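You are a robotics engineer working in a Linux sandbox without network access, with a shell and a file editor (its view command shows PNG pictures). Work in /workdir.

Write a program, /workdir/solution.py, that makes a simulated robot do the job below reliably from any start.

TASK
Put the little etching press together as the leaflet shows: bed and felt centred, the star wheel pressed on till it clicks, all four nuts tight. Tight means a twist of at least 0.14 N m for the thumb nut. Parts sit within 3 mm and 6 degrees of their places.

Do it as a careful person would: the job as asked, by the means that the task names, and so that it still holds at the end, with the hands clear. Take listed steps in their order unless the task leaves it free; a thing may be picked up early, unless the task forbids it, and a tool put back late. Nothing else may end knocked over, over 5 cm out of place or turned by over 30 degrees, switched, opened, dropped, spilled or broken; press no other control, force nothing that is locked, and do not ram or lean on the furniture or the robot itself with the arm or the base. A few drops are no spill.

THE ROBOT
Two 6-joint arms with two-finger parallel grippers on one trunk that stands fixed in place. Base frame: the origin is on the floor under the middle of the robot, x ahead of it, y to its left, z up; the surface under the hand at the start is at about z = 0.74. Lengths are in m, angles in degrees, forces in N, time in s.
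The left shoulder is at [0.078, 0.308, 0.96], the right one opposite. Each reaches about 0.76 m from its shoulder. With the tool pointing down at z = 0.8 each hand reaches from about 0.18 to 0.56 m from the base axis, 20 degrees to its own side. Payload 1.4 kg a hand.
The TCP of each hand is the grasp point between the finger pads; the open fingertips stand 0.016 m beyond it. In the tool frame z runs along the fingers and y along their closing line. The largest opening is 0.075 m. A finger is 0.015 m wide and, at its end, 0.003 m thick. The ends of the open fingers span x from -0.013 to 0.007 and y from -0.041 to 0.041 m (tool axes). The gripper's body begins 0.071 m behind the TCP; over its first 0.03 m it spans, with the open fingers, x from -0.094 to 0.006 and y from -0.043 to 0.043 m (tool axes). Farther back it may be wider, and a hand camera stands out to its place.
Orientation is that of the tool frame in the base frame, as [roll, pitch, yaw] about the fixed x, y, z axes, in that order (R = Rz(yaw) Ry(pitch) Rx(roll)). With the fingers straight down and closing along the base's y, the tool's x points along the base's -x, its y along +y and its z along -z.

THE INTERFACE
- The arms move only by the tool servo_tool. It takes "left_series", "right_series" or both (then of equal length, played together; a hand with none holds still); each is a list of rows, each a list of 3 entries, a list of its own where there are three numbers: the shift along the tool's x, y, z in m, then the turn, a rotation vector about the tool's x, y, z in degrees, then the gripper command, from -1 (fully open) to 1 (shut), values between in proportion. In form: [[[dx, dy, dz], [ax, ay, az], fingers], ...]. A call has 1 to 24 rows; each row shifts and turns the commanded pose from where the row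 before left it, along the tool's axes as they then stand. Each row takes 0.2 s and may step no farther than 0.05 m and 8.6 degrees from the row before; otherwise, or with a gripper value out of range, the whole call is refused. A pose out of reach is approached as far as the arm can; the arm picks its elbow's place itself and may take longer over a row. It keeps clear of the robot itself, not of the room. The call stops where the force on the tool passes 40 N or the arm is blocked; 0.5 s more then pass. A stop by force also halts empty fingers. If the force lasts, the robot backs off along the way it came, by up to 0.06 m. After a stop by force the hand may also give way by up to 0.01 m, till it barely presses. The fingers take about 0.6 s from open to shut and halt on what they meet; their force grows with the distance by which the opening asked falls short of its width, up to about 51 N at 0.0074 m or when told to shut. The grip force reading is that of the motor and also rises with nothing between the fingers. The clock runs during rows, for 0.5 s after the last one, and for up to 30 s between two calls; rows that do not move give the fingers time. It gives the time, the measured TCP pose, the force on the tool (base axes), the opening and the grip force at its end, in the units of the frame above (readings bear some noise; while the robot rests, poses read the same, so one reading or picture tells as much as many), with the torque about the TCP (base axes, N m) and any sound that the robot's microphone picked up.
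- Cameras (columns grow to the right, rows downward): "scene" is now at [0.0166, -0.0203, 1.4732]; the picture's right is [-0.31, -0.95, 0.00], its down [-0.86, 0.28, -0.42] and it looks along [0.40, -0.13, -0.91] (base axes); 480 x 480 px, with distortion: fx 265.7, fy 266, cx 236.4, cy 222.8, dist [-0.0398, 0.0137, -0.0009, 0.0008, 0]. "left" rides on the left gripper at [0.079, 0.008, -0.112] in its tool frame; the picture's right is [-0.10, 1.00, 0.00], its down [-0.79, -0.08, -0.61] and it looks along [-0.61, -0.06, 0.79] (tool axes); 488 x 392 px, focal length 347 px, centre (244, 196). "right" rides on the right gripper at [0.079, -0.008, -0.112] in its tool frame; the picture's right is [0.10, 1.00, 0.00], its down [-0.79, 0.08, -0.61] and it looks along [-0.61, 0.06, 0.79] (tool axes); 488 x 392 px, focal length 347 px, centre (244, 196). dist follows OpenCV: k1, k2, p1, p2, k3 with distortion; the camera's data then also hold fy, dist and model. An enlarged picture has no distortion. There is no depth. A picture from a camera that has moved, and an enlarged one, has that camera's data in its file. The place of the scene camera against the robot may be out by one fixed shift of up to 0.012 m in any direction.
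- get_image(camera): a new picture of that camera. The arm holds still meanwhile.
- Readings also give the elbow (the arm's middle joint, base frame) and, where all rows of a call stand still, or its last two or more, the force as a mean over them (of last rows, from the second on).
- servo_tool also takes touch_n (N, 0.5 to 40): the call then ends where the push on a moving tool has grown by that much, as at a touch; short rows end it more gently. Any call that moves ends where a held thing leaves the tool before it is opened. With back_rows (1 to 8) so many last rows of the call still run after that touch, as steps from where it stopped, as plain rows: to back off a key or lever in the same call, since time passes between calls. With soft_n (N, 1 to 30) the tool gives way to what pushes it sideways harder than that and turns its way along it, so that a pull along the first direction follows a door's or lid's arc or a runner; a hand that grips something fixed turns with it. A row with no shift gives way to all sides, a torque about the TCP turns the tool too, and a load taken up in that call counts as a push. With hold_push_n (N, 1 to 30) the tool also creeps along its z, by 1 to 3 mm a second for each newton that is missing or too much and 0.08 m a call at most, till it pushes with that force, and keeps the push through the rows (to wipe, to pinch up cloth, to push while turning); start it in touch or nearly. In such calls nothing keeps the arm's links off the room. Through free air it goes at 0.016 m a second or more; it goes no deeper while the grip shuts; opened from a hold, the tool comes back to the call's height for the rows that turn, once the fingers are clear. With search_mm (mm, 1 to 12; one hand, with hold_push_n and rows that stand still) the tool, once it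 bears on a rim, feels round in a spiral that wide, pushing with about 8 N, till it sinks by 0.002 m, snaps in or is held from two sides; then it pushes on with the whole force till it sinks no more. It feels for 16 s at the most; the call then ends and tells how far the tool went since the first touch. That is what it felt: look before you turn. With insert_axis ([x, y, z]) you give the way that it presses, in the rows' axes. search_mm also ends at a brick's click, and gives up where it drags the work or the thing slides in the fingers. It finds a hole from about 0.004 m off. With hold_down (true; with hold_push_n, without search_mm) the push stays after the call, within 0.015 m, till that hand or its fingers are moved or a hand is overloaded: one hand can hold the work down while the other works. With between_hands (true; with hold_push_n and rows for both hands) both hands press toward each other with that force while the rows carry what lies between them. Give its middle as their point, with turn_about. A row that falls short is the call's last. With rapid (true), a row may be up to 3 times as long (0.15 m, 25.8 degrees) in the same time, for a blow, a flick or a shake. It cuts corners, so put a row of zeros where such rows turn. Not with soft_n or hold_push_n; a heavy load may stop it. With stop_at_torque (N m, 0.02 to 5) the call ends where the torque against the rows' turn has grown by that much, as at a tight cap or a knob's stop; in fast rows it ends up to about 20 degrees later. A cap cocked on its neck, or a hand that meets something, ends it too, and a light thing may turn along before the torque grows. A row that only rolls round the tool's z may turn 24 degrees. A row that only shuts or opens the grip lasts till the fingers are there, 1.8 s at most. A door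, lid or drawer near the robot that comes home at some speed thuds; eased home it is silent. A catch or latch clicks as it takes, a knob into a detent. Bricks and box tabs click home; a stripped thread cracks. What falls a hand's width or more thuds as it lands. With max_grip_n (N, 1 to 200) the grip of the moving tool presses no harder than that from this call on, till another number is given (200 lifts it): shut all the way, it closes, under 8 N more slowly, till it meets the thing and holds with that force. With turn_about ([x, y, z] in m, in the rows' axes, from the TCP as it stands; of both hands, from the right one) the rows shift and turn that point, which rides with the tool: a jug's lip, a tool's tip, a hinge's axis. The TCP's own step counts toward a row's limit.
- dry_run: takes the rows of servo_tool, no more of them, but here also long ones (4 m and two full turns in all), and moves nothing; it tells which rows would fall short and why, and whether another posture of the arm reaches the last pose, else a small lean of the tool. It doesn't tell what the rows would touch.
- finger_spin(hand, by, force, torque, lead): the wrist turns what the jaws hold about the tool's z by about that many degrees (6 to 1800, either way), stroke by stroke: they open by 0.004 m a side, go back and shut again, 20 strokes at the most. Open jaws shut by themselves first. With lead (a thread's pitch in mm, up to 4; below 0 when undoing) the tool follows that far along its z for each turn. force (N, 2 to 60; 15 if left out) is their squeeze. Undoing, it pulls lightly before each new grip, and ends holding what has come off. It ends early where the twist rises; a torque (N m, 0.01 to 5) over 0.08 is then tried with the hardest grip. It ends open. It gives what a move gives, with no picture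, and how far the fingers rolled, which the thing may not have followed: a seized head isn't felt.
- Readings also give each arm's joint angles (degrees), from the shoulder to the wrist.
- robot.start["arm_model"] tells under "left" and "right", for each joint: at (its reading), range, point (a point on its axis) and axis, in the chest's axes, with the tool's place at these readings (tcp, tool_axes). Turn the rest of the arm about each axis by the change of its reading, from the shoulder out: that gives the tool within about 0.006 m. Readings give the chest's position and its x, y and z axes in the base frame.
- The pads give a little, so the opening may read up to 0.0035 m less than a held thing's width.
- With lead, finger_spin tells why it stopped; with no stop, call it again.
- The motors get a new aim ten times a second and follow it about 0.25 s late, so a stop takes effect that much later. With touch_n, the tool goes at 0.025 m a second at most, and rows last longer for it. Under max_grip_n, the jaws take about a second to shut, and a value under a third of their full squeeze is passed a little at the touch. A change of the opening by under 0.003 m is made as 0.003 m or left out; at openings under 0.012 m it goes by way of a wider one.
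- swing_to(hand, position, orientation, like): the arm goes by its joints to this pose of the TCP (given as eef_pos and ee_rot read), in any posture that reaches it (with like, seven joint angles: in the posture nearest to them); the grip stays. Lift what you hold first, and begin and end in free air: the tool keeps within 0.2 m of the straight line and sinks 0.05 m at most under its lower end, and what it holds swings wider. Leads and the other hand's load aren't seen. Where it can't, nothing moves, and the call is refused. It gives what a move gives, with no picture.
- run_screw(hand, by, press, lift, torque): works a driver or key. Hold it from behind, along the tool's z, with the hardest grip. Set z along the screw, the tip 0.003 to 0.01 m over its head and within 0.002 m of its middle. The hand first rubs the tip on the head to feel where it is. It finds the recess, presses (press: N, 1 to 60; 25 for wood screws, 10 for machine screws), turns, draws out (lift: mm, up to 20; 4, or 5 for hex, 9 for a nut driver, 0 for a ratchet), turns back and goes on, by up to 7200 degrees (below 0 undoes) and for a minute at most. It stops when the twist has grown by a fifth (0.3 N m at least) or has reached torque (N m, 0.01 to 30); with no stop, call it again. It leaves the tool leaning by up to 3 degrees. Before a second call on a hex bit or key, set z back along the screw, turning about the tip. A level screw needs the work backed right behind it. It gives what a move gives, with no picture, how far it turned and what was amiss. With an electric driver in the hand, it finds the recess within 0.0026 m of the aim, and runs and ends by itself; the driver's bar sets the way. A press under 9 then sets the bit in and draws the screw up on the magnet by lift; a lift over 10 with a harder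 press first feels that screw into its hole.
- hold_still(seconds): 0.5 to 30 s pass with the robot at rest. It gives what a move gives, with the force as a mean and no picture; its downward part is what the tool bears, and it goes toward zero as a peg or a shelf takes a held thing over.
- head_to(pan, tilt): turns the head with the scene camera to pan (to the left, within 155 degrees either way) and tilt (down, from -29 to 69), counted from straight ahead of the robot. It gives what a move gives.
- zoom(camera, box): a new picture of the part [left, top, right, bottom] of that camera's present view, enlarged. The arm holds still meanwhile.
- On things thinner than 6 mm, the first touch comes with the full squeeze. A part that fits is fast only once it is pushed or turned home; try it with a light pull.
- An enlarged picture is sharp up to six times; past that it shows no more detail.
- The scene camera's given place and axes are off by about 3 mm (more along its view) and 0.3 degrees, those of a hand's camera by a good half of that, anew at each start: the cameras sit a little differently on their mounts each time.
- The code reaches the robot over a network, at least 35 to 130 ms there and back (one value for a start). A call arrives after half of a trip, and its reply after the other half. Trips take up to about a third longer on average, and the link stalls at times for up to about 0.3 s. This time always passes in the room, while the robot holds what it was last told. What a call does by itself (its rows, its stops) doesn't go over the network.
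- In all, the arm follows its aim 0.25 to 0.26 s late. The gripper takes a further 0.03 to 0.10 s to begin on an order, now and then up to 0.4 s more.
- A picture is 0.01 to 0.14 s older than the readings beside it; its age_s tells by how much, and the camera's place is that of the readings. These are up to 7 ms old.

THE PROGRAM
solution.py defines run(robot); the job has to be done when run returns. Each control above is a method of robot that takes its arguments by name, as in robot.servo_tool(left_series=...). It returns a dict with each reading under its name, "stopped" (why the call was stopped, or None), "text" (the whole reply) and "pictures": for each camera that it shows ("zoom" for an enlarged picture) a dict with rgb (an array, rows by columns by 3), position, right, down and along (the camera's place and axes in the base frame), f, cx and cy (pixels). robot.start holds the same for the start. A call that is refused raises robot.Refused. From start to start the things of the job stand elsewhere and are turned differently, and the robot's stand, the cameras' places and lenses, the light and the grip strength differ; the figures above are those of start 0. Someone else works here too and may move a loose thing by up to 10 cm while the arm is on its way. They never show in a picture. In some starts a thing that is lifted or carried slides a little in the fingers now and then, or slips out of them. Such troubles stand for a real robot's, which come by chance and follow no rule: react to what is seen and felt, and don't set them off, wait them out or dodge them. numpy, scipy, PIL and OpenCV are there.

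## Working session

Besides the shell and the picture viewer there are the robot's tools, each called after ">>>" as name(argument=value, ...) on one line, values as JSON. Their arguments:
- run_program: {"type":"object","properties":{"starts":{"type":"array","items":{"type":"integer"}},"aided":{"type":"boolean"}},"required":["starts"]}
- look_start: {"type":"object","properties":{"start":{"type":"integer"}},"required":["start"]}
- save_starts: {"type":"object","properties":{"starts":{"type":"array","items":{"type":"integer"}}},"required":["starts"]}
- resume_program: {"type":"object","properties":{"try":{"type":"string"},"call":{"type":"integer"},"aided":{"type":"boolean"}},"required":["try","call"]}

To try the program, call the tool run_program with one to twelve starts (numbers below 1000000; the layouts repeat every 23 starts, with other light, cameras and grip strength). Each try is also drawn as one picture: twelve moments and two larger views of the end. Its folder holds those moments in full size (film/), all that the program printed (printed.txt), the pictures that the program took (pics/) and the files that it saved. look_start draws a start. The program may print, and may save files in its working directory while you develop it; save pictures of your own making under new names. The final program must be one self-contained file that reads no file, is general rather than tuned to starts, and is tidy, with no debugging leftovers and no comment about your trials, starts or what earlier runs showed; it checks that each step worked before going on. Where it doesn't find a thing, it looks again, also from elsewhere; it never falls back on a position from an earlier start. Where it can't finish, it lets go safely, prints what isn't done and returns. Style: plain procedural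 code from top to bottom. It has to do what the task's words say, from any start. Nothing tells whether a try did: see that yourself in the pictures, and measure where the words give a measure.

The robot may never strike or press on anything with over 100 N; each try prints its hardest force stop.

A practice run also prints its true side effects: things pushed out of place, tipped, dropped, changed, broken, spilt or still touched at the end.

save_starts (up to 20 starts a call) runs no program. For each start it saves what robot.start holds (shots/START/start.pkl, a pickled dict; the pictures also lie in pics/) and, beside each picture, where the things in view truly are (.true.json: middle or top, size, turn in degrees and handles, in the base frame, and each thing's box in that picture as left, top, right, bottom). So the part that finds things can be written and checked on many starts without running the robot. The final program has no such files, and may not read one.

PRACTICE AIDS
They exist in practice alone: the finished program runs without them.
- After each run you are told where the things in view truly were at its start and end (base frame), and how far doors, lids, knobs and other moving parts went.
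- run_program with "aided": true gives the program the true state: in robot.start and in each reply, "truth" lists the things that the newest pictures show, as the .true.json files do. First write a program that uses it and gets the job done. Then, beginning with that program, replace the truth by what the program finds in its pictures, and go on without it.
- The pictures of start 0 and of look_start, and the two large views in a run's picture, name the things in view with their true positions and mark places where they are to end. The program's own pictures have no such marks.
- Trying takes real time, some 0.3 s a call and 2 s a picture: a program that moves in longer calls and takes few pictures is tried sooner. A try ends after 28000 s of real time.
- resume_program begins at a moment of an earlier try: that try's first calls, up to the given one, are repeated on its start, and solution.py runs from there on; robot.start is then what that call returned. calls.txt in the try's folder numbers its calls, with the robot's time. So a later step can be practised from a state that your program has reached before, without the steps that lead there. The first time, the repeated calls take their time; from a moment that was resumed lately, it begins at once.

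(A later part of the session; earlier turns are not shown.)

>>> run_program(starts=[52,55,58,61,48,40])

```text
start 52: the program ran to its end; ended at 3164 s after 1660 calls; force stops 0; side effects: none; picture: runs/046_start52/film.png
truly, at the start (base frame, m): press base middle [0.538, -0.057, 0.817], turned -84.0 degrees; side cheek middle [0.655, 0.27, 0.805], turned -90.0 degrees; pressure block middle [0.533, 0.282, 0.763], turned -109.0 degrees; bridge bar middle [0.575, 0.27, 0.762], turned -90.0 degrees; guide roller middle [0.5, 0.18, 0.756], turned -90.0 degrees; side cheek middle [0.655, 0.16, 0.805], turned -90.0 degrees; pressure block middle [0.53, 0.242, 0.763], turned 127.0 degrees; bridge bar middle [0.429, 0.145, 0.754], turned 97.0 degrees; guide roller middle [0.5, 0.128, 0.756], turned -90.0 degrees; long drive roller middle [0.468, -0.236, 0.764], turned -90.0 degrees; black top roller middle [0.48, -0.298, 0.764], turned -90.0 degrees; press bed middle [0.652, -0.315, 0.762], turned -90.0 degrees; press felt middle [0.57, -0.345, 0.759], turned -90.0 degrees; star wheel middle [0.419, -0.397, 0.765], turned 168.0 degrees; thumb nut middle [0.482, 0.344, 0.75], turned 70.0 degrees; thumb nut middle [0.532, 0.344, 0.749], turned -46.0 degrees
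truly, at the end (base frame, m): press base middle [0.45, -0.044, 0.817], turned -103.0 degrees; side cheek middle [0.488, -0.052, 0.812], turned -103.0 degrees; pressure block middle [0.487, -0.052, 0.862], turned -103.0 degrees; bridge bar middle [0.414, -0.035, 0.881], turned -103.0 degrees; guide roller middle [0.469, 0.032, 0.806], turned -103.0 degrees; side cheek middle [0.413, -0.035, 0.812], turned -103.0 degrees; pressure block middle [0.412, -0.034, 0.862], turned 77.0 degrees; bridge bar middle [0.488, -0.053, 0.881], turned -103.0 degrees; guide roller middle [0.432, -0.12, 0.806], turned -104.0 degrees; long drive roller middle [0.441, -0.041, 0.798], turned -103.0 degrees; black top roller middle [0.449, -0.044, 0.842], turned -103.0 degrees; press bed middle [0.449, -0.044, 0.818], turned 76.0 degrees; press felt middle [0.449, -0.046, 0.825], turned -104.0 degrees; star wheel middle [0.38, -0.027, 0.798], turned -103.0 degrees; thumb nut middle [0.493, -0.026, 0.894], turned 66.0 degrees; thumb nut middle [0.419, -0.008, 0.894], turned -115.0 degrees
[ 1.   0.3 -0.4 -0.  -0.1 -0.2] F [ 3.2  1.9 -0.1]
[1649 t3134] stroke 3 - 7 [-0.02  0.03  0.35] [4.  2.9 1.6] open 22.6 [ 1.7 -1.   0.6 -0.  -0.9  2.7] h 0.64
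[1652 t3138]    slide right miss [-1.6 -1.5 -1.8 -0.4  0.5  0. ] F [-3.4 -2.8 -1.6]
[1652 t3138] checkpoint screw
[1655 t3147]    see scene base True 0.73 n542 s2.1 [-0.8  0.3  1.  -0.2 -0.  -0.2] 
[1655 t3147]    see scene cheek True 0.82 n81 s1.9 [ 1.8  0.6 -2.1  0.1  0.   0. ] 
[1655 t3147]    see scene cheek True 0.73 n176 s2.2 [ 1.   0.6 -1.4 -0.1  0.   0.1] 
[1655 t3147]    see scene bridge True 0.83 n103 s1.6 [ 0.7  0.2 -1.1  0.3 -0.2 -0.2] 
[1655 t3147]    see scene bridge True 0.82 n114 s2.4 [ 1.5 -0.7 -1.5  0.3 -0.4 -0.4] 
[1655 t3147]    see scene felt True 0.82 n162 s0.9 [-0.6  0.2 -0.6  0.1  0.1 -0.4] 
[1655 t3147]    see scene drive False 0.57 n11 s1.6 [ 2.9  0.3 -4.8  0.   0.  -0.1] 
[1655 t3147]    see scene bed True 0.80 n207 s1.7 [-0.6  0.   0.6  0.2  0.4 -0.2] 
[1655 t3147] measure True bed miss [ 0.1 -0.6  1.6  0.1  0.1  0.8] in hand  
[1657 t3156] go_to_see True right bed 
[1658 t3156]    see right base True 0.74 n521 s3.2 [ 0.1 -0.6  0.8  0.1  0.1 -0.4] 
[1658 t3156]    see right cheek True 0.77 n32 s2.2 [-1.5  0.4  2.2  0.   0.1 -0. ] 
[1658 t3156]    see right cheek True 0.78 n231 s2.7 [ 0.4  0.4  0.3 -0.  -0.1  0.1] 
[1658 t3156]    see right bridge True 0.84 n80 s2.8 [ 2.3 -0.5 -1.1  0.3 -0.2 -0.2] 
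[1658 t3156]    see right bridge True 0.85 n164 s1.7 [ 1.  -0.7  0.2  1.5  0.7  0.4] 
[1658 t3156]    see right felt True 0.82 n140 s1.5 [-0.2 -0.3  0.9  0.1 -0.1  0. ] 
[1658 t3156]    see right drive False 0.63 n18 s1.0 [-0.   0.2  0.   0.   0.  -0. ] 
[1658 t3156]    see right bed True 0.82 n242 s2.0 [-0.9 -0.2  1.   0.1 -0.4  0. ] 
[1658 t3156] measure True bed miss [-0.3 -0.7  1.3 -0.1 -0.1  0.7] in hand  
[1660 t3164] centre [[0.3, 0.7, 0.0], [1.9, 0.4, 0.0]]
[1660 t3164] checkpoint trouble?
The press is put together.
[1660 t3164] checkpoint end
[1660 t3164] END [('cheek', [0.4, -1.0, 0.2]), ('cheek', [0.1, 0.4, 0.2]), ('bed', [-0.3, -0.7, 1.3]), ('bridge', [0.0, -0.7, 0.6]), ('bridge', [0.2, -0.4, 0.2]), ('felt', [-1.6, -0.4, 1.3]), ('guide', [0.0, -1.2, 0.0]), ('guide', [-0.0, -0.5, 0.0]), ('drive', [0.7, -1.2, 0.3]), ('top', [-0.2, 0.9, 0.0]), ('wheel', [0.4, 0.6, -1.4]), ('block', [0.6, 0.3, 0.4]), ('block', [-0.0, -0.6, -0.6]), ('nut', [-1.0, 0.1, -0.6]), ('nut', [-1.0, -0.3, -1.4]), ('nut', [-0.8, 0.3, -2.9]), ('nut', [-1.6, 0.1, -0.8])]
[1660 t3164] cpu 370 rss 716

start 55: the program ran to its end; ended at 5020 s after 3050 calls; force stops 3, the hardest at 42 N; side effects: none; picture: runs/046_start55/film.png
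truly, at the start (base frame, m): press base middle [0.553, 0.027, 0.817], turned 90.0 degrees; side cheek middle [0.655, 0.37, 0.805], turned -90.0 degrees; pressure block middle [0.495, 0.4, 0.763], turned -90.0 degrees; bridge bar middle [0.546, 0.41, 0.754], turned 111.0 degrees; guide roller middle [0.5, 0.28, 0.756], turned -90.0 degrees; side cheek middle [0.655, 0.26, 0.805], turned -90.0 degrees; pressure block middle [0.457, 0.42, 0.763], turned 176.0 degrees; bridge bar middle [0.575, 0.26, 0.762], turned -90.0 degrees; guide roller middle [0.5, 0.228, 0.756], turned -90.0 degrees; long drive roller middle [0.468, -0.136, 0.764], turned -90.0 degrees; black top roller middle [0.48, -0.198, 0.764], turned -90.0 degrees; press bed middle [0.652, -0.215, 0.762], turned -90.0 degrees; press felt middle [0.57, -0.245, 0.759], turned -90.0 degrees; star wheel middle [0.46, -0.285, 0.765], turned -45.0 degrees; thumb nut middle [0.5, 0.335, 0.756], turned -105.0 degrees; thumb nut middle [0.383, 0.24, 0.751], turned -161.0 degrees
truly, at the end (base frame, m): press base middle [0.451, 0.092, 0.817], turned 17.0 degrees; side cheek middle [0.462, 0.055, 0.812], turned -163.0 degrees; pressure block middle [0.44, 0.129, 0.862], turned -163.0 degrees; bridge bar middle [0.439, 0.128, 0.881], turned -163.0 degrees; guide roller middle [0.377, 0.069, 0.806], turned -163.0 degrees; side cheek middle [0.44, 0.129, 0.812], turned -163.0 degrees; pressure block middle [0.462, 0.055, 0.862], turned -163.0 degrees; bridge bar middle [0.461, 0.055, 0.881], turned 17.0 degrees; guide roller middle [0.526, 0.115, 0.806], turned -163.0 degrees; long drive roller middle [0.454, 0.082, 0.798], turned 16.0 degrees; black top roller middle [0.452, 0.092, 0.842], turned 17.0 degrees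; press bed middle [0.45, 0.094, 0.818], turned -163.0 degrees; press felt middle [0.449, 0.093, 0.825], turned -163.0 degrees; star wheel middle [0.472, 0.022, 0.798], turned -164.0 degrees; thumb nut middle [0.489, 0.063, 0.895], turned 167.0 degrees; thumb nut middle [0.435, 0.047, 0.895], turned -58.0 degrees
at 42 N
[3045 t5006]    see scene base True 0.77 n609 s1.6 [-2.8 -0.4  4.1 -0.   0.2  0. ] 
[3045 t5006]    see scene cheek True 0.79 n174 s2.1 [-0.9 -0.   1.2  0.   0.1 -0.3] 
[3045 t5006]    see scene cheek True 0.68 n411 s2.9 [-19.8  -5.3  31.5  -0.1   0.2   0. ] 
[3045 t5006]    see scene bridge True 0.84 n112 s1.9 [-7.8 -2.  12.1 -0.   0.2 -0.2] 
[3045 t5006]    see scene bridge True 0.81 n117 s1.5 [-6.  -0.1  8.5 -0.2  0.1 -0.2] 
[3045 t5006]    see scene felt True 0.85 n258 s1.0 [ 1.9  0.8 -2.5  0.3 -0.1  0.1] 
[3045 t5006]    see scene drive True 0.78 n30 s1.0 [ 5.3  1.  -8.7 -0.  -0.  -0. ] 
[3045 t5006]    see scene bed True 0.78 n285 s3.2 [ 4.3  1.1 -6.3  0.4 -0.6 -0.1] 
[3045 t5006] measure True bed miss [-0.1 -2.2  1.3  0.6  0.7  0.3] in hand  
[3046 t5012]   TEXT servo_tool stops so far: 3, the hardest at 42 N
[3047 t5013]   TEXT servo_tool stops so far: 3, the hardest at 42 N
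[3047 t5013] go_to_see True left bed 
[3048 t5013]    see left base True 0.75 n570 s2.4 [-0.3 -0.1 -0.3  0.  -0.2 -0.1] 
[3048 t5013]    see left cheek True 0.77 n37 s0.7 [0.1 0.4 0.5 0.  0.  0. ] 
[3048 t5013]    see left cheek True 0.77 n277 s1.8 [ 0.3 -0.3 -0.5  0.  -0.2 -0.1] 
[3048 t5013]    see left bridge True 0.84 n153 s2.3 [-0.1 -1.  -1.1 -0.1 -0.2 -0.2] 
[3048 t5013]    see left bridge True 0.84 n84 s1.6 [ 0.4 -1.9 -1.2 -0.  -0.2 -0.1] 
[3048 t5013]    see left felt True 0.84 n144 s1.8 [-0.3 -0.8 -0.   0.1  0.2  0.2] 
[3048 t5013]    see left drive True 0.69 n55 s1.6 [ 0.5 -1.8 -1.9  0.   0.  -0. ] 
[3048 t5013]    see left bed True 0.81 n243 s1.9 [-0.1 -0.2  0.2  0.   0.3  0.1] 
[3048 t5013] measure True bed miss [ 0.3 -2.   1.   0.5  0.6  0.2] in hand  
[3049 t5019]   TEXT servo_tool stops so far: 3, the hardest at 42 N
[3050 t5020]   TEXT servo_tool stops so far: 3, the hardest at 42 N
[3050 t5020] centre [[-0.3, 2.0, 0.0], [-1.8, 2.2, 0.0]]
[3050 t5020] checkpoint trouble?
The press is put together.
[3050 t5020] checkpoint end
[3050 t5020] END [('cheek', [-0.2, 1.0, 0.0]), ('cheek', [-0.3, -0.6, 0.3]), ('bed', [0.3, -2.0, 1.0]), ('bridge', [0.8, -1.0, 0.7]), ('bridge', [0.3, -0.3, 0.6]), ('felt', [1.5, -2.2, 0.6]), ('guide', [0.0, -0.6, -0.0]), ('guide', [-0.0, 0.4, -0.0]), ('drive', [0.2, -1.7, -0.2]), ('top', [0.2, 0.0, -0.0]), ('wheel', [-1.0, -0.0, 1.6]), ('block', [0.8, -0.2, -0.1]), ('block', [-0.5, 0.3, 0.7]), ('nut', [-0.0, -0.2, -1.7]), ('nut', [0.7, -0.4, -1.4]), ('nut', [0.5, -0.2, -1.6]), ('nut', [0.6, -0.5, 1.0])]
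[3050 t5020] cpu 488 rss 422

start 58: the program ran to its end; ended at 2684 s after 1375 calls; force stops 0; side effects: none; picture: runs/046_start58/film.png
truly, at the start (base frame, m): press base middle [0.456, -0.107, 0.817], turned -142.0 degrees; side cheek middle [0.555, 0.22, 0.805], turned -90.0 degrees; pressure block middle [0.375, 0.274, 0.763], turned 28.0 degrees; bridge bar middle [0.475, 0.22, 0.762], turned -90.0 degrees; guide roller middle [0.4, 0.13, 0.756], turned -90.0 degrees; side cheek middle [0.555, 0.11, 0.805], turned -90.0 degrees; pressure block middle [0.395, 0.19, 0.763], turned -90.0 degrees; bridge bar middle [0.284, 0.159, 0.753], turned -177.0 degrees; guide roller middle [0.4, 0.078, 0.756], turned -90.0 degrees; long drive roller middle [0.366, -0.282, 0.764], turned -91.0 degrees; black top roller middle [0.376, -0.344, 0.764], turned -91.0 degrees; press bed middle [0.547, -0.365, 0.762], turned -91.0 degrees; press felt middle [0.464, -0.394, 0.759], turned -91.0 degrees; star wheel middle [0.319, -0.434, 0.765], turned 94.0 degrees; thumb nut middle [0.438, 0.17, 0.756], turned 129.0 degrees; thumb nut middle [0.304, 0.265, 0.756], turned -98.0 degrees
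truly, at the end (base frame, m): press base middle [0.354, -0.09, 0.817], turned -164.0 degrees; side cheek middle [0.366, -0.126, 0.812], turned -163.0 degrees; pressure block middle [0.344, -0.053, 0.862], turned 16.0 degrees; bridge bar middle [0.343, -0.053, 0.881], turned 17.0 degrees; guide roller middle [0.28, -0.112, 0.806], turned -164.0 degrees; side cheek middle [0.344, -0.052, 0.812], turned -164.0 degrees; pressure block middle [0.365, -0.126, 0.862], turned -163.0 degrees; bridge bar middle [0.365, -0.127, 0.881], turned 16.0 degrees; guide roller middle [0.429, -0.068, 0.806], turned 16.0 degrees; long drive roller middle [0.352, -0.079, 0.798], turned -164.0 degrees; black top roller middle [0.356, -0.09, 0.842], turned 16.0 degrees; press bed middle [0.355, -0.089, 0.818], turned -164.0 degrees; press felt middle [0.353, -0.089, 0.825], turned 16.0 degrees; star wheel middle [0.335, -0.019, 0.798], turned 14.0 degrees; thumb nut middle [0.317, -0.061, 0.895], turned 166.0 degrees; thumb nut middle [0.37, -0.045, 0.895], turned -134.0 degrees
[-0.5  0.7 -1.2  0.3  0.2  1.1] h 1.85
[1366 t2659] stroke 3 - 21.0 [ 0.   -0.01  0.38] [0.6 1.9 1.8] open 22.4 [-0.1  1.  -1.4  0.5  0.2  2.2] h 1.85
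[1369 t2662]    slide right miss [-1.6 -1.2  2.8 -0.2  0.2  0. ] F [ 0.3  0.1 -1.8]
[1369 t2662] checkpoint screw
[1372 t2671]    see scene base True 0.70 n674 s3.6 [-3.5  1.2  3.6  0.1  0.   0.3] 
[1372 t2671]    see scene cheek True 0.76 n97 s2.1 [ 2.9 -0.8 -6.3 -0.2  0.   0.2] 
[1372 t2671]    see scene cheek True 0.75 n201 s2.8 [-0.6  0.4 -0.8  0.   0.1 -0.3] 
[1372 t2671]    see scene bridge True 0.68 n126 s0.7 [-3.1  0.3  5.9  0.   0.1  0.1] 
[1372 t2671]    see scene bridge True 0.80 n113 s1.0 [-0.5  0.4  1.3  0.1  0.2  0.1] 
[1372 t2671]    see scene felt True 0.76 n170 s2.0 [-0.4 -0.3 -0.8 -0.1 -0.6  0.2] 
[1372 t2671]    see scene drive False 0.67 n18 s2.1 [-2.4  0.3  3.2 -0.1 -0.   0.1] 
[1372 t2671]    see scene bed True 0.78 n216 s2.0 [ 1.9 -0.5 -3.1  0.5 -0.2  0. ] 
[1372 t2671] measure True bed miss [-0.2  0.5  0.8  0.3 -0.7  0.3] in hand  
[1373 t2678] go_to_see True right bed 
[1374 t2678]    see right base True 0.73 n462 s2.8 [-0.  -2.3  0.4 -0.4 -0.1  0.2] 
[1374 t2678]    see right cheek True 0.80 n158 s1.5 [-0.1  0.4 -0.9  0.1  0.1 -0. ] 
[1374 t2678]    see right cheek True 0.81 n86 s2.0 [ 0.2  1.2 -1.9  0.  -0.1 -0.2] 
[1374 t2678]    see right bridge True 0.84 n95 s1.1 [-0.2  0.3 -0.6 -0.  -0.   0.1] 
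[1374 t2678]    see right bridge True 0.81 n163 s1.7 [ 0.4  0.2 -0.7 -0.1 -0.1  0. ] 
[1374 t2678]    see right felt True 0.79 n155 s2.2 [ 0.5 -0.4  1.1  0.   0.3 -0.4] 
[1374 t2678]    see right drive False 0.79 n24 s1.8 [ 0.2  1.6 -3.  -0.1 -0.   0. ] 
[1374 t2678]    see right bed True 0.81 n224 s3.0 [-0.  -0.1  0.5 -0.5 -0.2 -0.3] 
[1374 t2678] measure True bed miss [ 0.   0.6  0.8 -0.1 -0.6  0.6] in hand  
[1375 t2684] centre [[-0.0, -0.6, 0.0], [1.4, -0.6, 0.0]]
[1375 t2684] checkpoint trouble?
The press is put together.
[1375 t2684] checkpoint end
[1375 t2684] END [('cheek', [0.6, -0.8, -0.0]), ('cheek', [0.6, 0.5, -0.2]), ('bed', [0.0, 0.6, 0.8]), ('bridge', [-0.5, 0.4, 0.8]), ('bridge', [-0.7, -0.8, 1.0]), ('felt', [-1.4, 0.6, 1.0]), ('guide', [-0.0, -0.8, 0.0]), ('guide', [0.0, 0.1, 0.0]), ('drive', [-0.2, -1.0, -0.1]), ('top', [-0.1, -0.8, 0.0]), ('wheel', [-0.3, 0.2, -0.1]), ('block', [-0.9, -0.3, -0.0]), ('block', [-0.0, 0.2, 0.2]), ('nut', [-0.5, -0.8, -1.5]), ('nut', [-0.1, -1.0, -1.6]), ('nut', [0.3, -0.3, -1.7]), ('nut', [-0.2, -0.4, -1.8])]
[1375 t2684] cpu 318 rss 930

start 61: the program ran to its end; ended at 3435 s after 1816 calls; force stops 0; side effects: none; picture: runs/046_start61/film.png
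truly, at the start (base frame, m): press base middle [0.577, 0.012, 0.817], turned -169.0 degrees; side cheek middle [0.655, 0.37, 0.805], turned -90.0 degrees; pressure block middle [0.544, 0.411, 0.763], turned -125.0 degrees; bridge bar middle [0.528, 0.352, 0.754], turned 12.0 degrees; guide roller middle [0.5, 0.28, 0.756], turned -90.0 degrees; side cheek middle [0.655, 0.26, 0.805], turned -90.0 degrees; pressure block middle [0.453, 0.348, 0.763], turned 180.0 degrees; bridge bar middle [0.575, 0.26, 0.762], turned -90.0 degrees; guide roller middle [0.5, 0.228, 0.756], turned -90.0 degrees; long drive roller middle [0.469, -0.136, 0.764], turned -90.0 degrees; black top roller middle [0.48, -0.198, 0.764], turned -90.0 degrees; press bed middle [0.652, -0.215, 0.762], turned -90.0 degrees; press felt middle [0.57, -0.245, 0.759], turned -90.0 degrees; star wheel middle [0.411, -0.319, 0.765], turned 48.0 degrees; thumb nut middle [0.415, 0.431, 0.756], turned 36.0 degrees; thumb nut middle [0.418, 0.344, 0.756], turned -90.0 degrees
truly, at the end (base frame, m): press base middle [0.459, 0.062, 0.817], turned -73.0 degrees; side cheek middle [0.423, 0.051, 0.812], turned -73.0 degrees; pressure block middle [0.496, 0.073, 0.862], turned 107.0 degrees; bridge bar middle [0.494, 0.073, 0.881], turned -73.0 degrees; guide roller middle [0.436, 0.137, 0.806], turned -73.0 degrees; side cheek middle [0.496, 0.073, 0.812], turned -73.0 degrees; pressure block middle [0.422, 0.05, 0.862], turned 107.0 degrees; bridge bar middle [0.423, 0.05, 0.881], turned -73.0 degrees; guide roller middle [0.481, -0.013, 0.806], turned -73.0 degrees; long drive roller middle [0.449, 0.059, 0.798], turned -73.0 degrees; black top roller middle [0.459, 0.062, 0.842], turned -74.0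 degrees; press bed middle [0.458, 0.061, 0.818], turned -73.0 degrees; press felt middle [0.46, 0.062, 0.825], turned 107.0 degrees; star wheel middle [0.389, 0.04, 0.798], turned -66.0 degrees; thumb nut middle [0.43, 0.024, 0.895], turned -74.0 degrees; thumb nut middle [0.503, 0.046, 0.895], turned 168.0 degrees
 4.8] open 22.4 [ 0.8  0.2 -1.6 -0.1 -0.2  1. ] h 1.84
[1805 t3405] stroke 3 - 21.0 [ 0.1  -0.01  0.32] [ 0.  -0.7  2.2] open 22.4 [ 0.7 -0.4 -1.8 -0.2 -0.3  2.3] h 1.84
[1808 t3408]    slide left miss [-1.9  1.4  2.5  0.2  0.3  0. ] F [-1.1  1.  -0.6]
[1808 t3408] checkpoint screw
[1811 t3417]    see scene base True 0.74 n567 s2.2 [-3.2 -0.5  4.2  0.1  0.1  0.1] 
[1811 t3417]    see scene cheek True 0.79 n240 s1.7 [-1.8  0.   3.9  0.   0.1 -0.2] 
[1811 t3417]    see scene cheek True 0.82 n96 s1.1 [-0.5 -0.3  0.9 -0.1 -0.   0. ] 
[1811 t3417]    see scene bridge True 0.84 n127 s2.4 [-1.9 -0.8  1.7  0.  -0.3 -0.4] 
[1811 t3417]    see scene bridge True 0.82 n138 s1.8 [-1.8 -0.1  3.6 -0.1 -0.3  0.4] 
[1811 t3417]    see scene felt True 0.85 n220 s1.1 [-0.7 -0.1  1.3 -0.1  0.4 -0.1] 
[1811 t3417]    see scene drive False 0.66 n21 s0.9 [-0.3 -0.1  1.2 -0.   0.  -0. ] 
[1811 t3417]    see scene bed True 0.84 n243 s0.5 [-1.5 -0.3  2.1  0.  -0.   0. ] 
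[1811 t3417] measure True bed miss [-0.6  1.4  0.2 -0.   0.1 -0.2] in hand  
[1813 t3425] go_to_see True left bed 
[1814 t3425]    see left base True 0.71 n511 s3.0 [-0.4  1.4  0.6  0.2  0.2  0.2] 
[1814 t3425]    see left cheek True 0.79 n266 s4.9 [ 1.2  0.5  0.3  0.  -0.  -0.1] 
[1814 t3425]    see left cheek True 0.79 n81 s0.7 [ 0.   0.1  0.2 -0.   0.   0. ] 
[1814 t3425]    see left bridge True 0.84 n82 s3.2 [-3.  -0.4  2.8 -0.4 -0.5  0.1] 
[1814 t3425]    see left bridge True 0.84 n162 s3.4 [ 0.8  0.2 -0.2 -0.3  0.3  0.2] 
[1814 t3425]    see left felt True 0.85 n175 s1.0 [ 0.3  0.3 -0.   0.  -0.1 -0.1] 
[1814 t3425]    see left drive False 0.65 n24 s0.4 [-0.4 -0.   0.6  0.  -0.   0. ] 
[1814 t3425]    see left bed True 0.82 n225 s2.5 [-0.   0.3 -0.1 -0.2 -0.4 -0.2] 
[1814 t3425] measure True bed miss [-0.3  1.2  0.3 -0.3  0.3 -0. ] in hand  
[1816 t3435] centre [[0.3, -1.2, 0.0], [0.4, 0.7, 0.0]]
[1816 t3435] checkpoint trouble?
The press is put together.
[1816 t3435] checkpoint end
[1816 t3435] END [('cheek', [-0.4, 0.1, 0.1]), ('cheek', [-0.9, -1.1, -0.0]), ('bed', [-0.3, 1.2, 0.3]), ('bridge', [0.6, -0.8, 1.9]), ('bridge', [-0.4, 0.5, 0.9]), ('felt', [-0.1, -0.7, 0.1]), ('guide', [0.0, -0.1, 0.0]), ('guide', [-0.0, 0.9, 0.0]), ('drive', [0.4, 1.4, 2.3]), ('top', [0.0, 2.0, 0.0]), ('wheel', [0.6, 0.1, -1.4]), ('block', [-0.3, -0.3, -0.9]), ('block', [0.4, -0.0, -0.5]), ('nut', [-0.1, 1.4, -4.5]), ('nut', [-0.1, 1.6, -2.2]), ('nut', [-0.0, 0.5, -0.6]), ('nut', [0.1, 1.4, -1.8])]
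[1816 t3435] cpu 382 rss 472

start 48: the program ran to its end; ended at 3384 s after 1724 calls; force stops 0; side effects: none; picture: runs/046_start48/film.png
truly, at the start (base frame, m): press base middle [0.562, 0.009, 0.817], turned 54.0 degrees; side cheek middle [0.655, 0.32, 0.805], turned -90.0 degrees; pressure block middle [0.495, 0.35, 0.763], turned -90.0 degrees; bridge bar middle [0.575, 0.32, 0.762], turned -90.0 degrees; guide roller middle [0.5, 0.23, 0.756], turned -90.0 degrees; side cheek middle [0.655, 0.21, 0.805], turned -90.0 degrees; pressure block middle [0.495, 0.29, 0.763], turned -90.0 degrees; bridge bar middle [0.575, 0.21, 0.762], turned -90.0 degrees; guide roller middle [0.5, 0.178, 0.756], turned -90.0 degrees; long drive roller middle [0.469, -0.186, 0.764], turned -90.0 degrees; black top roller middle [0.48, -0.248, 0.764], turned -90.0 degrees; press bed middle [0.652, -0.265, 0.762], turned -90.0 degrees; press felt middle [0.57, -0.295, 0.759], turned -90.0 degrees; star wheel middle [0.46, -0.358, 0.765], turned 162.0 degrees; thumb nut middle [0.4, 0.291, 0.756], turned 18.0 degrees; thumb nut middle [0.444, 0.28, 0.756], turned 114.0 degrees
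truly, at the end (base frame, m): press base middle [0.449, 0.071, 0.817], turned 1.0 degrees; side cheek middle [0.449, 0.034, 0.812], turned -179.0 degrees; pressure block middle [0.448, 0.11, 0.862], turned -179.0 degrees; bridge bar middle [0.448, 0.109, 0.881], turned -179.0 degrees; guide roller middle [0.371, 0.071, 0.806], turned -179.0 degrees; side cheek middle [0.449, 0.11, 0.812], turned -179.0 degrees; pressure block middle [0.449, 0.033, 0.862], turned 1.0 degrees; bridge bar middle [0.45, 0.033, 0.881], turned 1.0 degrees; guide roller middle [0.527, 0.071, 0.806], turned -179.0 degrees; long drive roller middle [0.448, 0.061, 0.798], turned 0.0 degrees; black top roller middle [0.449, 0.071, 0.842], turned 0.0 degrees; press bed middle [0.449, 0.074, 0.818], turned -179.0 degrees; press felt middle [0.448, 0.074, 0.825], turned 1.0 degrees; star wheel middle [0.449, -0.002, 0.798], turned -179.0 degrees; thumb nut middle [0.477, 0.033, 0.895], turned 46.0 degrees; thumb nut middle [0.42, 0.109, 0.895], turned -121.0 degrees
[ 0.9 -0.4  1.2 -0.1 -0.2  0.2] F [ 1.9 -2.   1.3]
[1713 t3357] stroke 3 - 7 [-0.02  0.02  0.3 ] [ 3.7 -3.1  3.6] open 22.8 [ 0.2 -0.6 -0.   0.   0.   3. ] h 1.76
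[1716 t3361]    slide left miss [-1.8  1.8 -1.7  0.4  0.6  0. ] F [-2.5  2.9 -0.7]
[1716 t3361] checkpoint screw
[1719 t3369]    see scene base True 0.76 n610 s2.6 [-3.2 -1.2  4.2 -0.   0.1 -0.2] 
[1719 t3369]    see scene cheek True 0.75 n131 s2.0 [-0.7  0.1 -0.4  0.   0.   0. ] 
[1719 t3369]    see scene cheek True 0.75 n159 s2.0 [-3.   0.3  4.9 -0.1 -0.   0.1] 
[1719 t3369]    see scene bridge True 0.71 n119 s2.1 [-10.7  -1.   17.    0.3   0.    0.1] 
[1719 t3369]    see scene bridge True 0.79 n118 s2.4 [-3.6 -1.7  5.  -0.3 -0.   0.3] 
[1719 t3369]    see scene felt True 0.84 n180 s0.8 [-0.7 -0.1 -2.2 -0.2  0.1 -0.2] 
[1719 t3369]    see scene drive True 0.76 n49 s3.2 [-7.9 -0.7 12.1  0.1  0.  -0.4] 
[1719 t3369]    see scene bed True 0.71 n278 s1.2 [ 1.5  0.6 -1.  -0.1  0.1  0.2] 
[1719 t3369] measure True bed miss [-0.1 -2.1  0.5 -0.8  0.2 -0.1] in hand  
[1721 t3377] go_to_see True left bed 
[1722 t3377]    see left base True 0.77 n554 s1.8 [-0.   1.3  0.1  0.2  0.1  0.1] 
[1722 t3377]    see left cheek True 0.82 n209 s2.1 [-0.4  0.  -0.3 -0.1  0.  -0. ] 
[1722 t3377]    see left cheek True 0.82 n62 s2.2 [-0.2 -0.1 -0.8 -0.1  0.   0. ] 
[1722 t3377]    see left bridge True 0.85 n93 s1.5 [ 0.2 -1.  -1.3 -0.1  0.1  0. ] 
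[1722 t3377]    see left bridge True 0.85 n162 s3.0 [-0.3 -0.7  0.1 -0.1  0.4  0.5] 
[1722 t3377]    see left felt True 0.86 n153 s1.7 [ 0.9  0.2 -0.  -0.1  0.   0.1] 
[1722 t3377]    see left drive True 0.75 n39 s1.4 [ 0.3 -1.6 -2.1  0.   0.  -0. ] 
[1722 t3377]    see left bed True 0.84 n244 s1.4 [ 0.5  0.5  0.9 -0.1 -0.  -0. ] 
[1722 t3377] measure True bed miss [-0.9 -2.   0.8 -0.7  0.2 -0.1] in hand  
[1724 t3384] centre [[0.9, 2.0, 0.0], [-0.7, 2.9, 0.0]]
[1724 t3384] checkpoint trouble?
The press is put together.
[1724 t3384] checkpoint end
[1724 t3384] END [('cheek', [-0.8, -0.6, 0.1]), ('cheek', [-0.4, 0.6, 0.1]), ('bed', [-0.9, -2.0, 0.8]), ('bridge', [-1.0, 0.2, 0.4]), ('bridge', [0.3, -0.8, 0.4]), ('felt', [1.6, -2.9, 0.5]), ('guide', [0.0, -0.7, 0.0]), ('guide', [-0.0, 0.5, 0.0]), ('drive', [0.3, -2.1, -0.5]), ('top', [-0.1, 0.5, 0.0]), ('wheel', [0.6, -0.2, 0.1]), ('block', [-0.5, 0.4, 0.2]), ('block', [-0.1, -0.3, -0.3]), ('nut', [-0.4, 0.4, -1.5]), ('nut', [-0.1, 0.2, -1.7]), ('nut', [-0.0, 0.1, -1.2]), ('nut', [-0.2, 0.4, -1.8])]
[1724 t3384] cpu 395 rss 665

start 40: the program ran to its end; ended at 3055 s after 1593 calls; force stops 0; side effects: none; picture: runs/046_start40/film.png
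truly, at the start (base frame, m): press base middle [0.485, -0.163, 0.817], turned 0.0 degrees; side cheek middle [0.605, 0.22, 0.805], turned -90.0 degrees; pressure block middle [0.48, 0.245, 0.763], turned -10.0 degrees; bridge bar middle [0.525, 0.22, 0.762], turned -90.0 degrees; guide roller middle [0.45, 0.13, 0.756], turned -90.0 degrees; side cheek middle [0.605, 0.11, 0.805], turned -90.0 degrees; pressure block middle [0.411, 0.235, 0.763], turned 22.0 degrees; bridge bar middle [0.525, 0.11, 0.762], turned -90.0 degrees; guide roller middle [0.45, 0.078, 0.756], turned -90.0 degrees; long drive roller middle [0.418, -0.286, 0.764], turned -90.0 degrees; black top roller middle [0.43, -0.348, 0.764], turned -90.0 degrees; press bed middle [0.602, -0.365, 0.762], turned -90.0 degrees; press felt middle [0.52, -0.395, 0.759], turned -90.0 degrees; star wheel middle [0.387, -0.454, 0.765], turned 66.0 degrees; thumb nut middle [0.44, 0.169, 0.756], turned -168.0 degrees; thumb nut middle [0.388, 0.179, 0.756], turned 71.0 degrees
truly, at the end (base frame, m): press base middle [0.4, -0.023, 0.817], turned 1.0 degrees; side cheek middle [0.4, 0.016, 0.812], turned -179.0 degrees; bridge bar middle [0.4, -0.061, 0.881], turned 1.0 degrees; guide roller middle [0.322, -0.025, 0.806], turned -179.0 degrees; side cheek middle [0.401, -0.062, 0.812], turned -179.0 degrees; pressure block middle [0.401, -0.061, 0.862], turned 1.0 degrees; bridge bar middle [0.398, 0.015, 0.881], turned 0.0 degrees; black top roller middle [0.401, -0.024, 0.842], turned 1.0 degrees; press bed middle [0.399, -0.022, 0.818], turned 1.0 degrees; press felt middle [0.398, -0.02, 0.825], turned 1.0 degrees; star wheel middle [0.402, -0.096, 0.798], turned 1.0 degrees; thumb nut middle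 [0.428, -0.061, 0.895], turned -84.0 degrees; thumb nut middle [0.427, 0.015, 0.895], turned 130.0 degrees; thumb nut middle [0.372, -0.062, 0.895], turned 31.0 degrees; thumb nut middle [0.371, 0.014, 0.895], turned -142.0 degrees; press roller board middle [0.49, -0.365, 0.748], turned -90.0 degrees
7 [-0.02  0.03  0.33] [1.1 0.6 5.1] open 22.6 [-0.2 -0.1 -0.6 -0.4  0.3  2.3] h 1.48
[1581 t3030]    slide right miss [-1.7 -1.3  1.5 -0.2  0.2  0. ] F [-0.4 -0.8 -1.2]
[1581 t3030] checkpoint screw
[1584 t3037]    see scene base True 0.74 n487 s2.4 [-1.3  0.4  2.6  0.3 -0.   0.1] 
[1584 t3037]    see scene cheek True 0.75 n142 s2.3 [-3.1  0.9  6.5  0.1  0.  -0.2] 
[1584 t3037]    see scene cheek True 0.77 n150 s1.7 [-2.5 -0.3  4.6 -0.   0.  -0.2] 
[1584 t3037]    see scene bridge True 0.76 n111 s3.0 [-1.1 -0.8  3.   0.5  0.1 -0.3] 
[1584 t3037]    see scene bridge True 0.80 n102 s1.4 [ 2.3 -0.3 -3.9 -0.4 -0.  -0.1] 
[1584 t3037]    see scene felt True 0.82 n230 s0.7 [-0.1  0.2  0.2 -0.  -0.2  0.1] 
[1584 t3037]    see scene drive False 0.78 n9 s1.6 [ 0.1 -0.4  1.1 -0.3 -0.   0.7] 
[1584 t3037]    see scene bed True 0.85 n239 s2.0 [ 0.6  0.  -1.2 -0.1 -0.4 -0. ] 
[1584 t3037] measure True bed miss [-0.3 -0.8  1.4 -0.  -0.  -0.1] in hand  
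[1586 t3045] go_to_see True right bed 
[1587 t3045]    see right base False 0.53 n498 s3.4 [ 0.3  0.3  1.5 -0.  -0.3 -0.2] 
[1587 t3045]    see right cheek True 0.73 n192 s2.8 [ 0.7 -2.  -0.3 -0.1 -0.1 -0.1] 
[1587 t3045]    see right cheek True 0.80 n29 s1.2 [ 0.   0.  -0.7  0.   0.   0. ] 
[1587 t3045]    see right bridge True 0.83 n78 s1.7 [ 0.  -0.9  0.4  0.2 -0.   0. ] 
[1587 t3045]    see right bridge True 0.80 n156 s1.7 [ 0.  -0.2 -0.2  0.1  0.1 -0.1] 
[1587 t3045]    see right felt True 0.74 n181 s1.3 [ 0.  -0.9  1.2  0.   0.2 -0.1] 
[1587 t3045]    see right drive False 0.60 n23 s0.4 [ 0.1 -0.1  0.1 -0.  -0.  -0.2] 
[1587 t3045]    see right bed True 0.84 n240 s1.7 [-0.4 -0.1  1.2  0.  -0.   0. ] 
[1591 t3045] seek_base False [403. -34. 744.   0.   0.  -1.] 
[1591 t3045] measure True bed miss [ 0.  -1.   1.2 -0.  -0.1 -0.1] in hand  
[1593 t3055] centre [[-0.0, 1.0, 0.0], [-1.7, 2.5, 0.0]]
[1593 t3055] checkpoint trouble?
Not done: the felt is not in the middle
[1593 t3055] checkpoint end
[1593 t3055] END [('cheek', [-0.7, 0.8, -0.1]), ('cheek', [-0.9, -0.3, 0.1]), ('bed', [0.0, -1.0, 1.2]), ('bridge', [0.3, -0.5, 1.5]), ('bridge', [0.4, -0.1, 0.8]), ('felt', [1.7, -2.5, 0.9]), ('guide', [0.0, 0.5, 0.0]), ('guide', [-0.0, 0.1, 0.0]), ('drive', [-1.1, 1.6, -2.7]), ('top', [0.1, 0.4, 0.0]), ('wheel', [0.2, -0.0, 1.6]), ('block', [0.1, 0.3, -0.2]), ('block', [-0.2, -0.1, 0.4]), ('nut', [0.1, 0.4, -1.7]), ('nut', [-0.3, 0.3, -1.2]), ('nut', [-0.1, 0.4, -1.5]), ('nut', [-0.4, 0.0, -0.9])]
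[1593 t3055] cpu 314 rss 493
```

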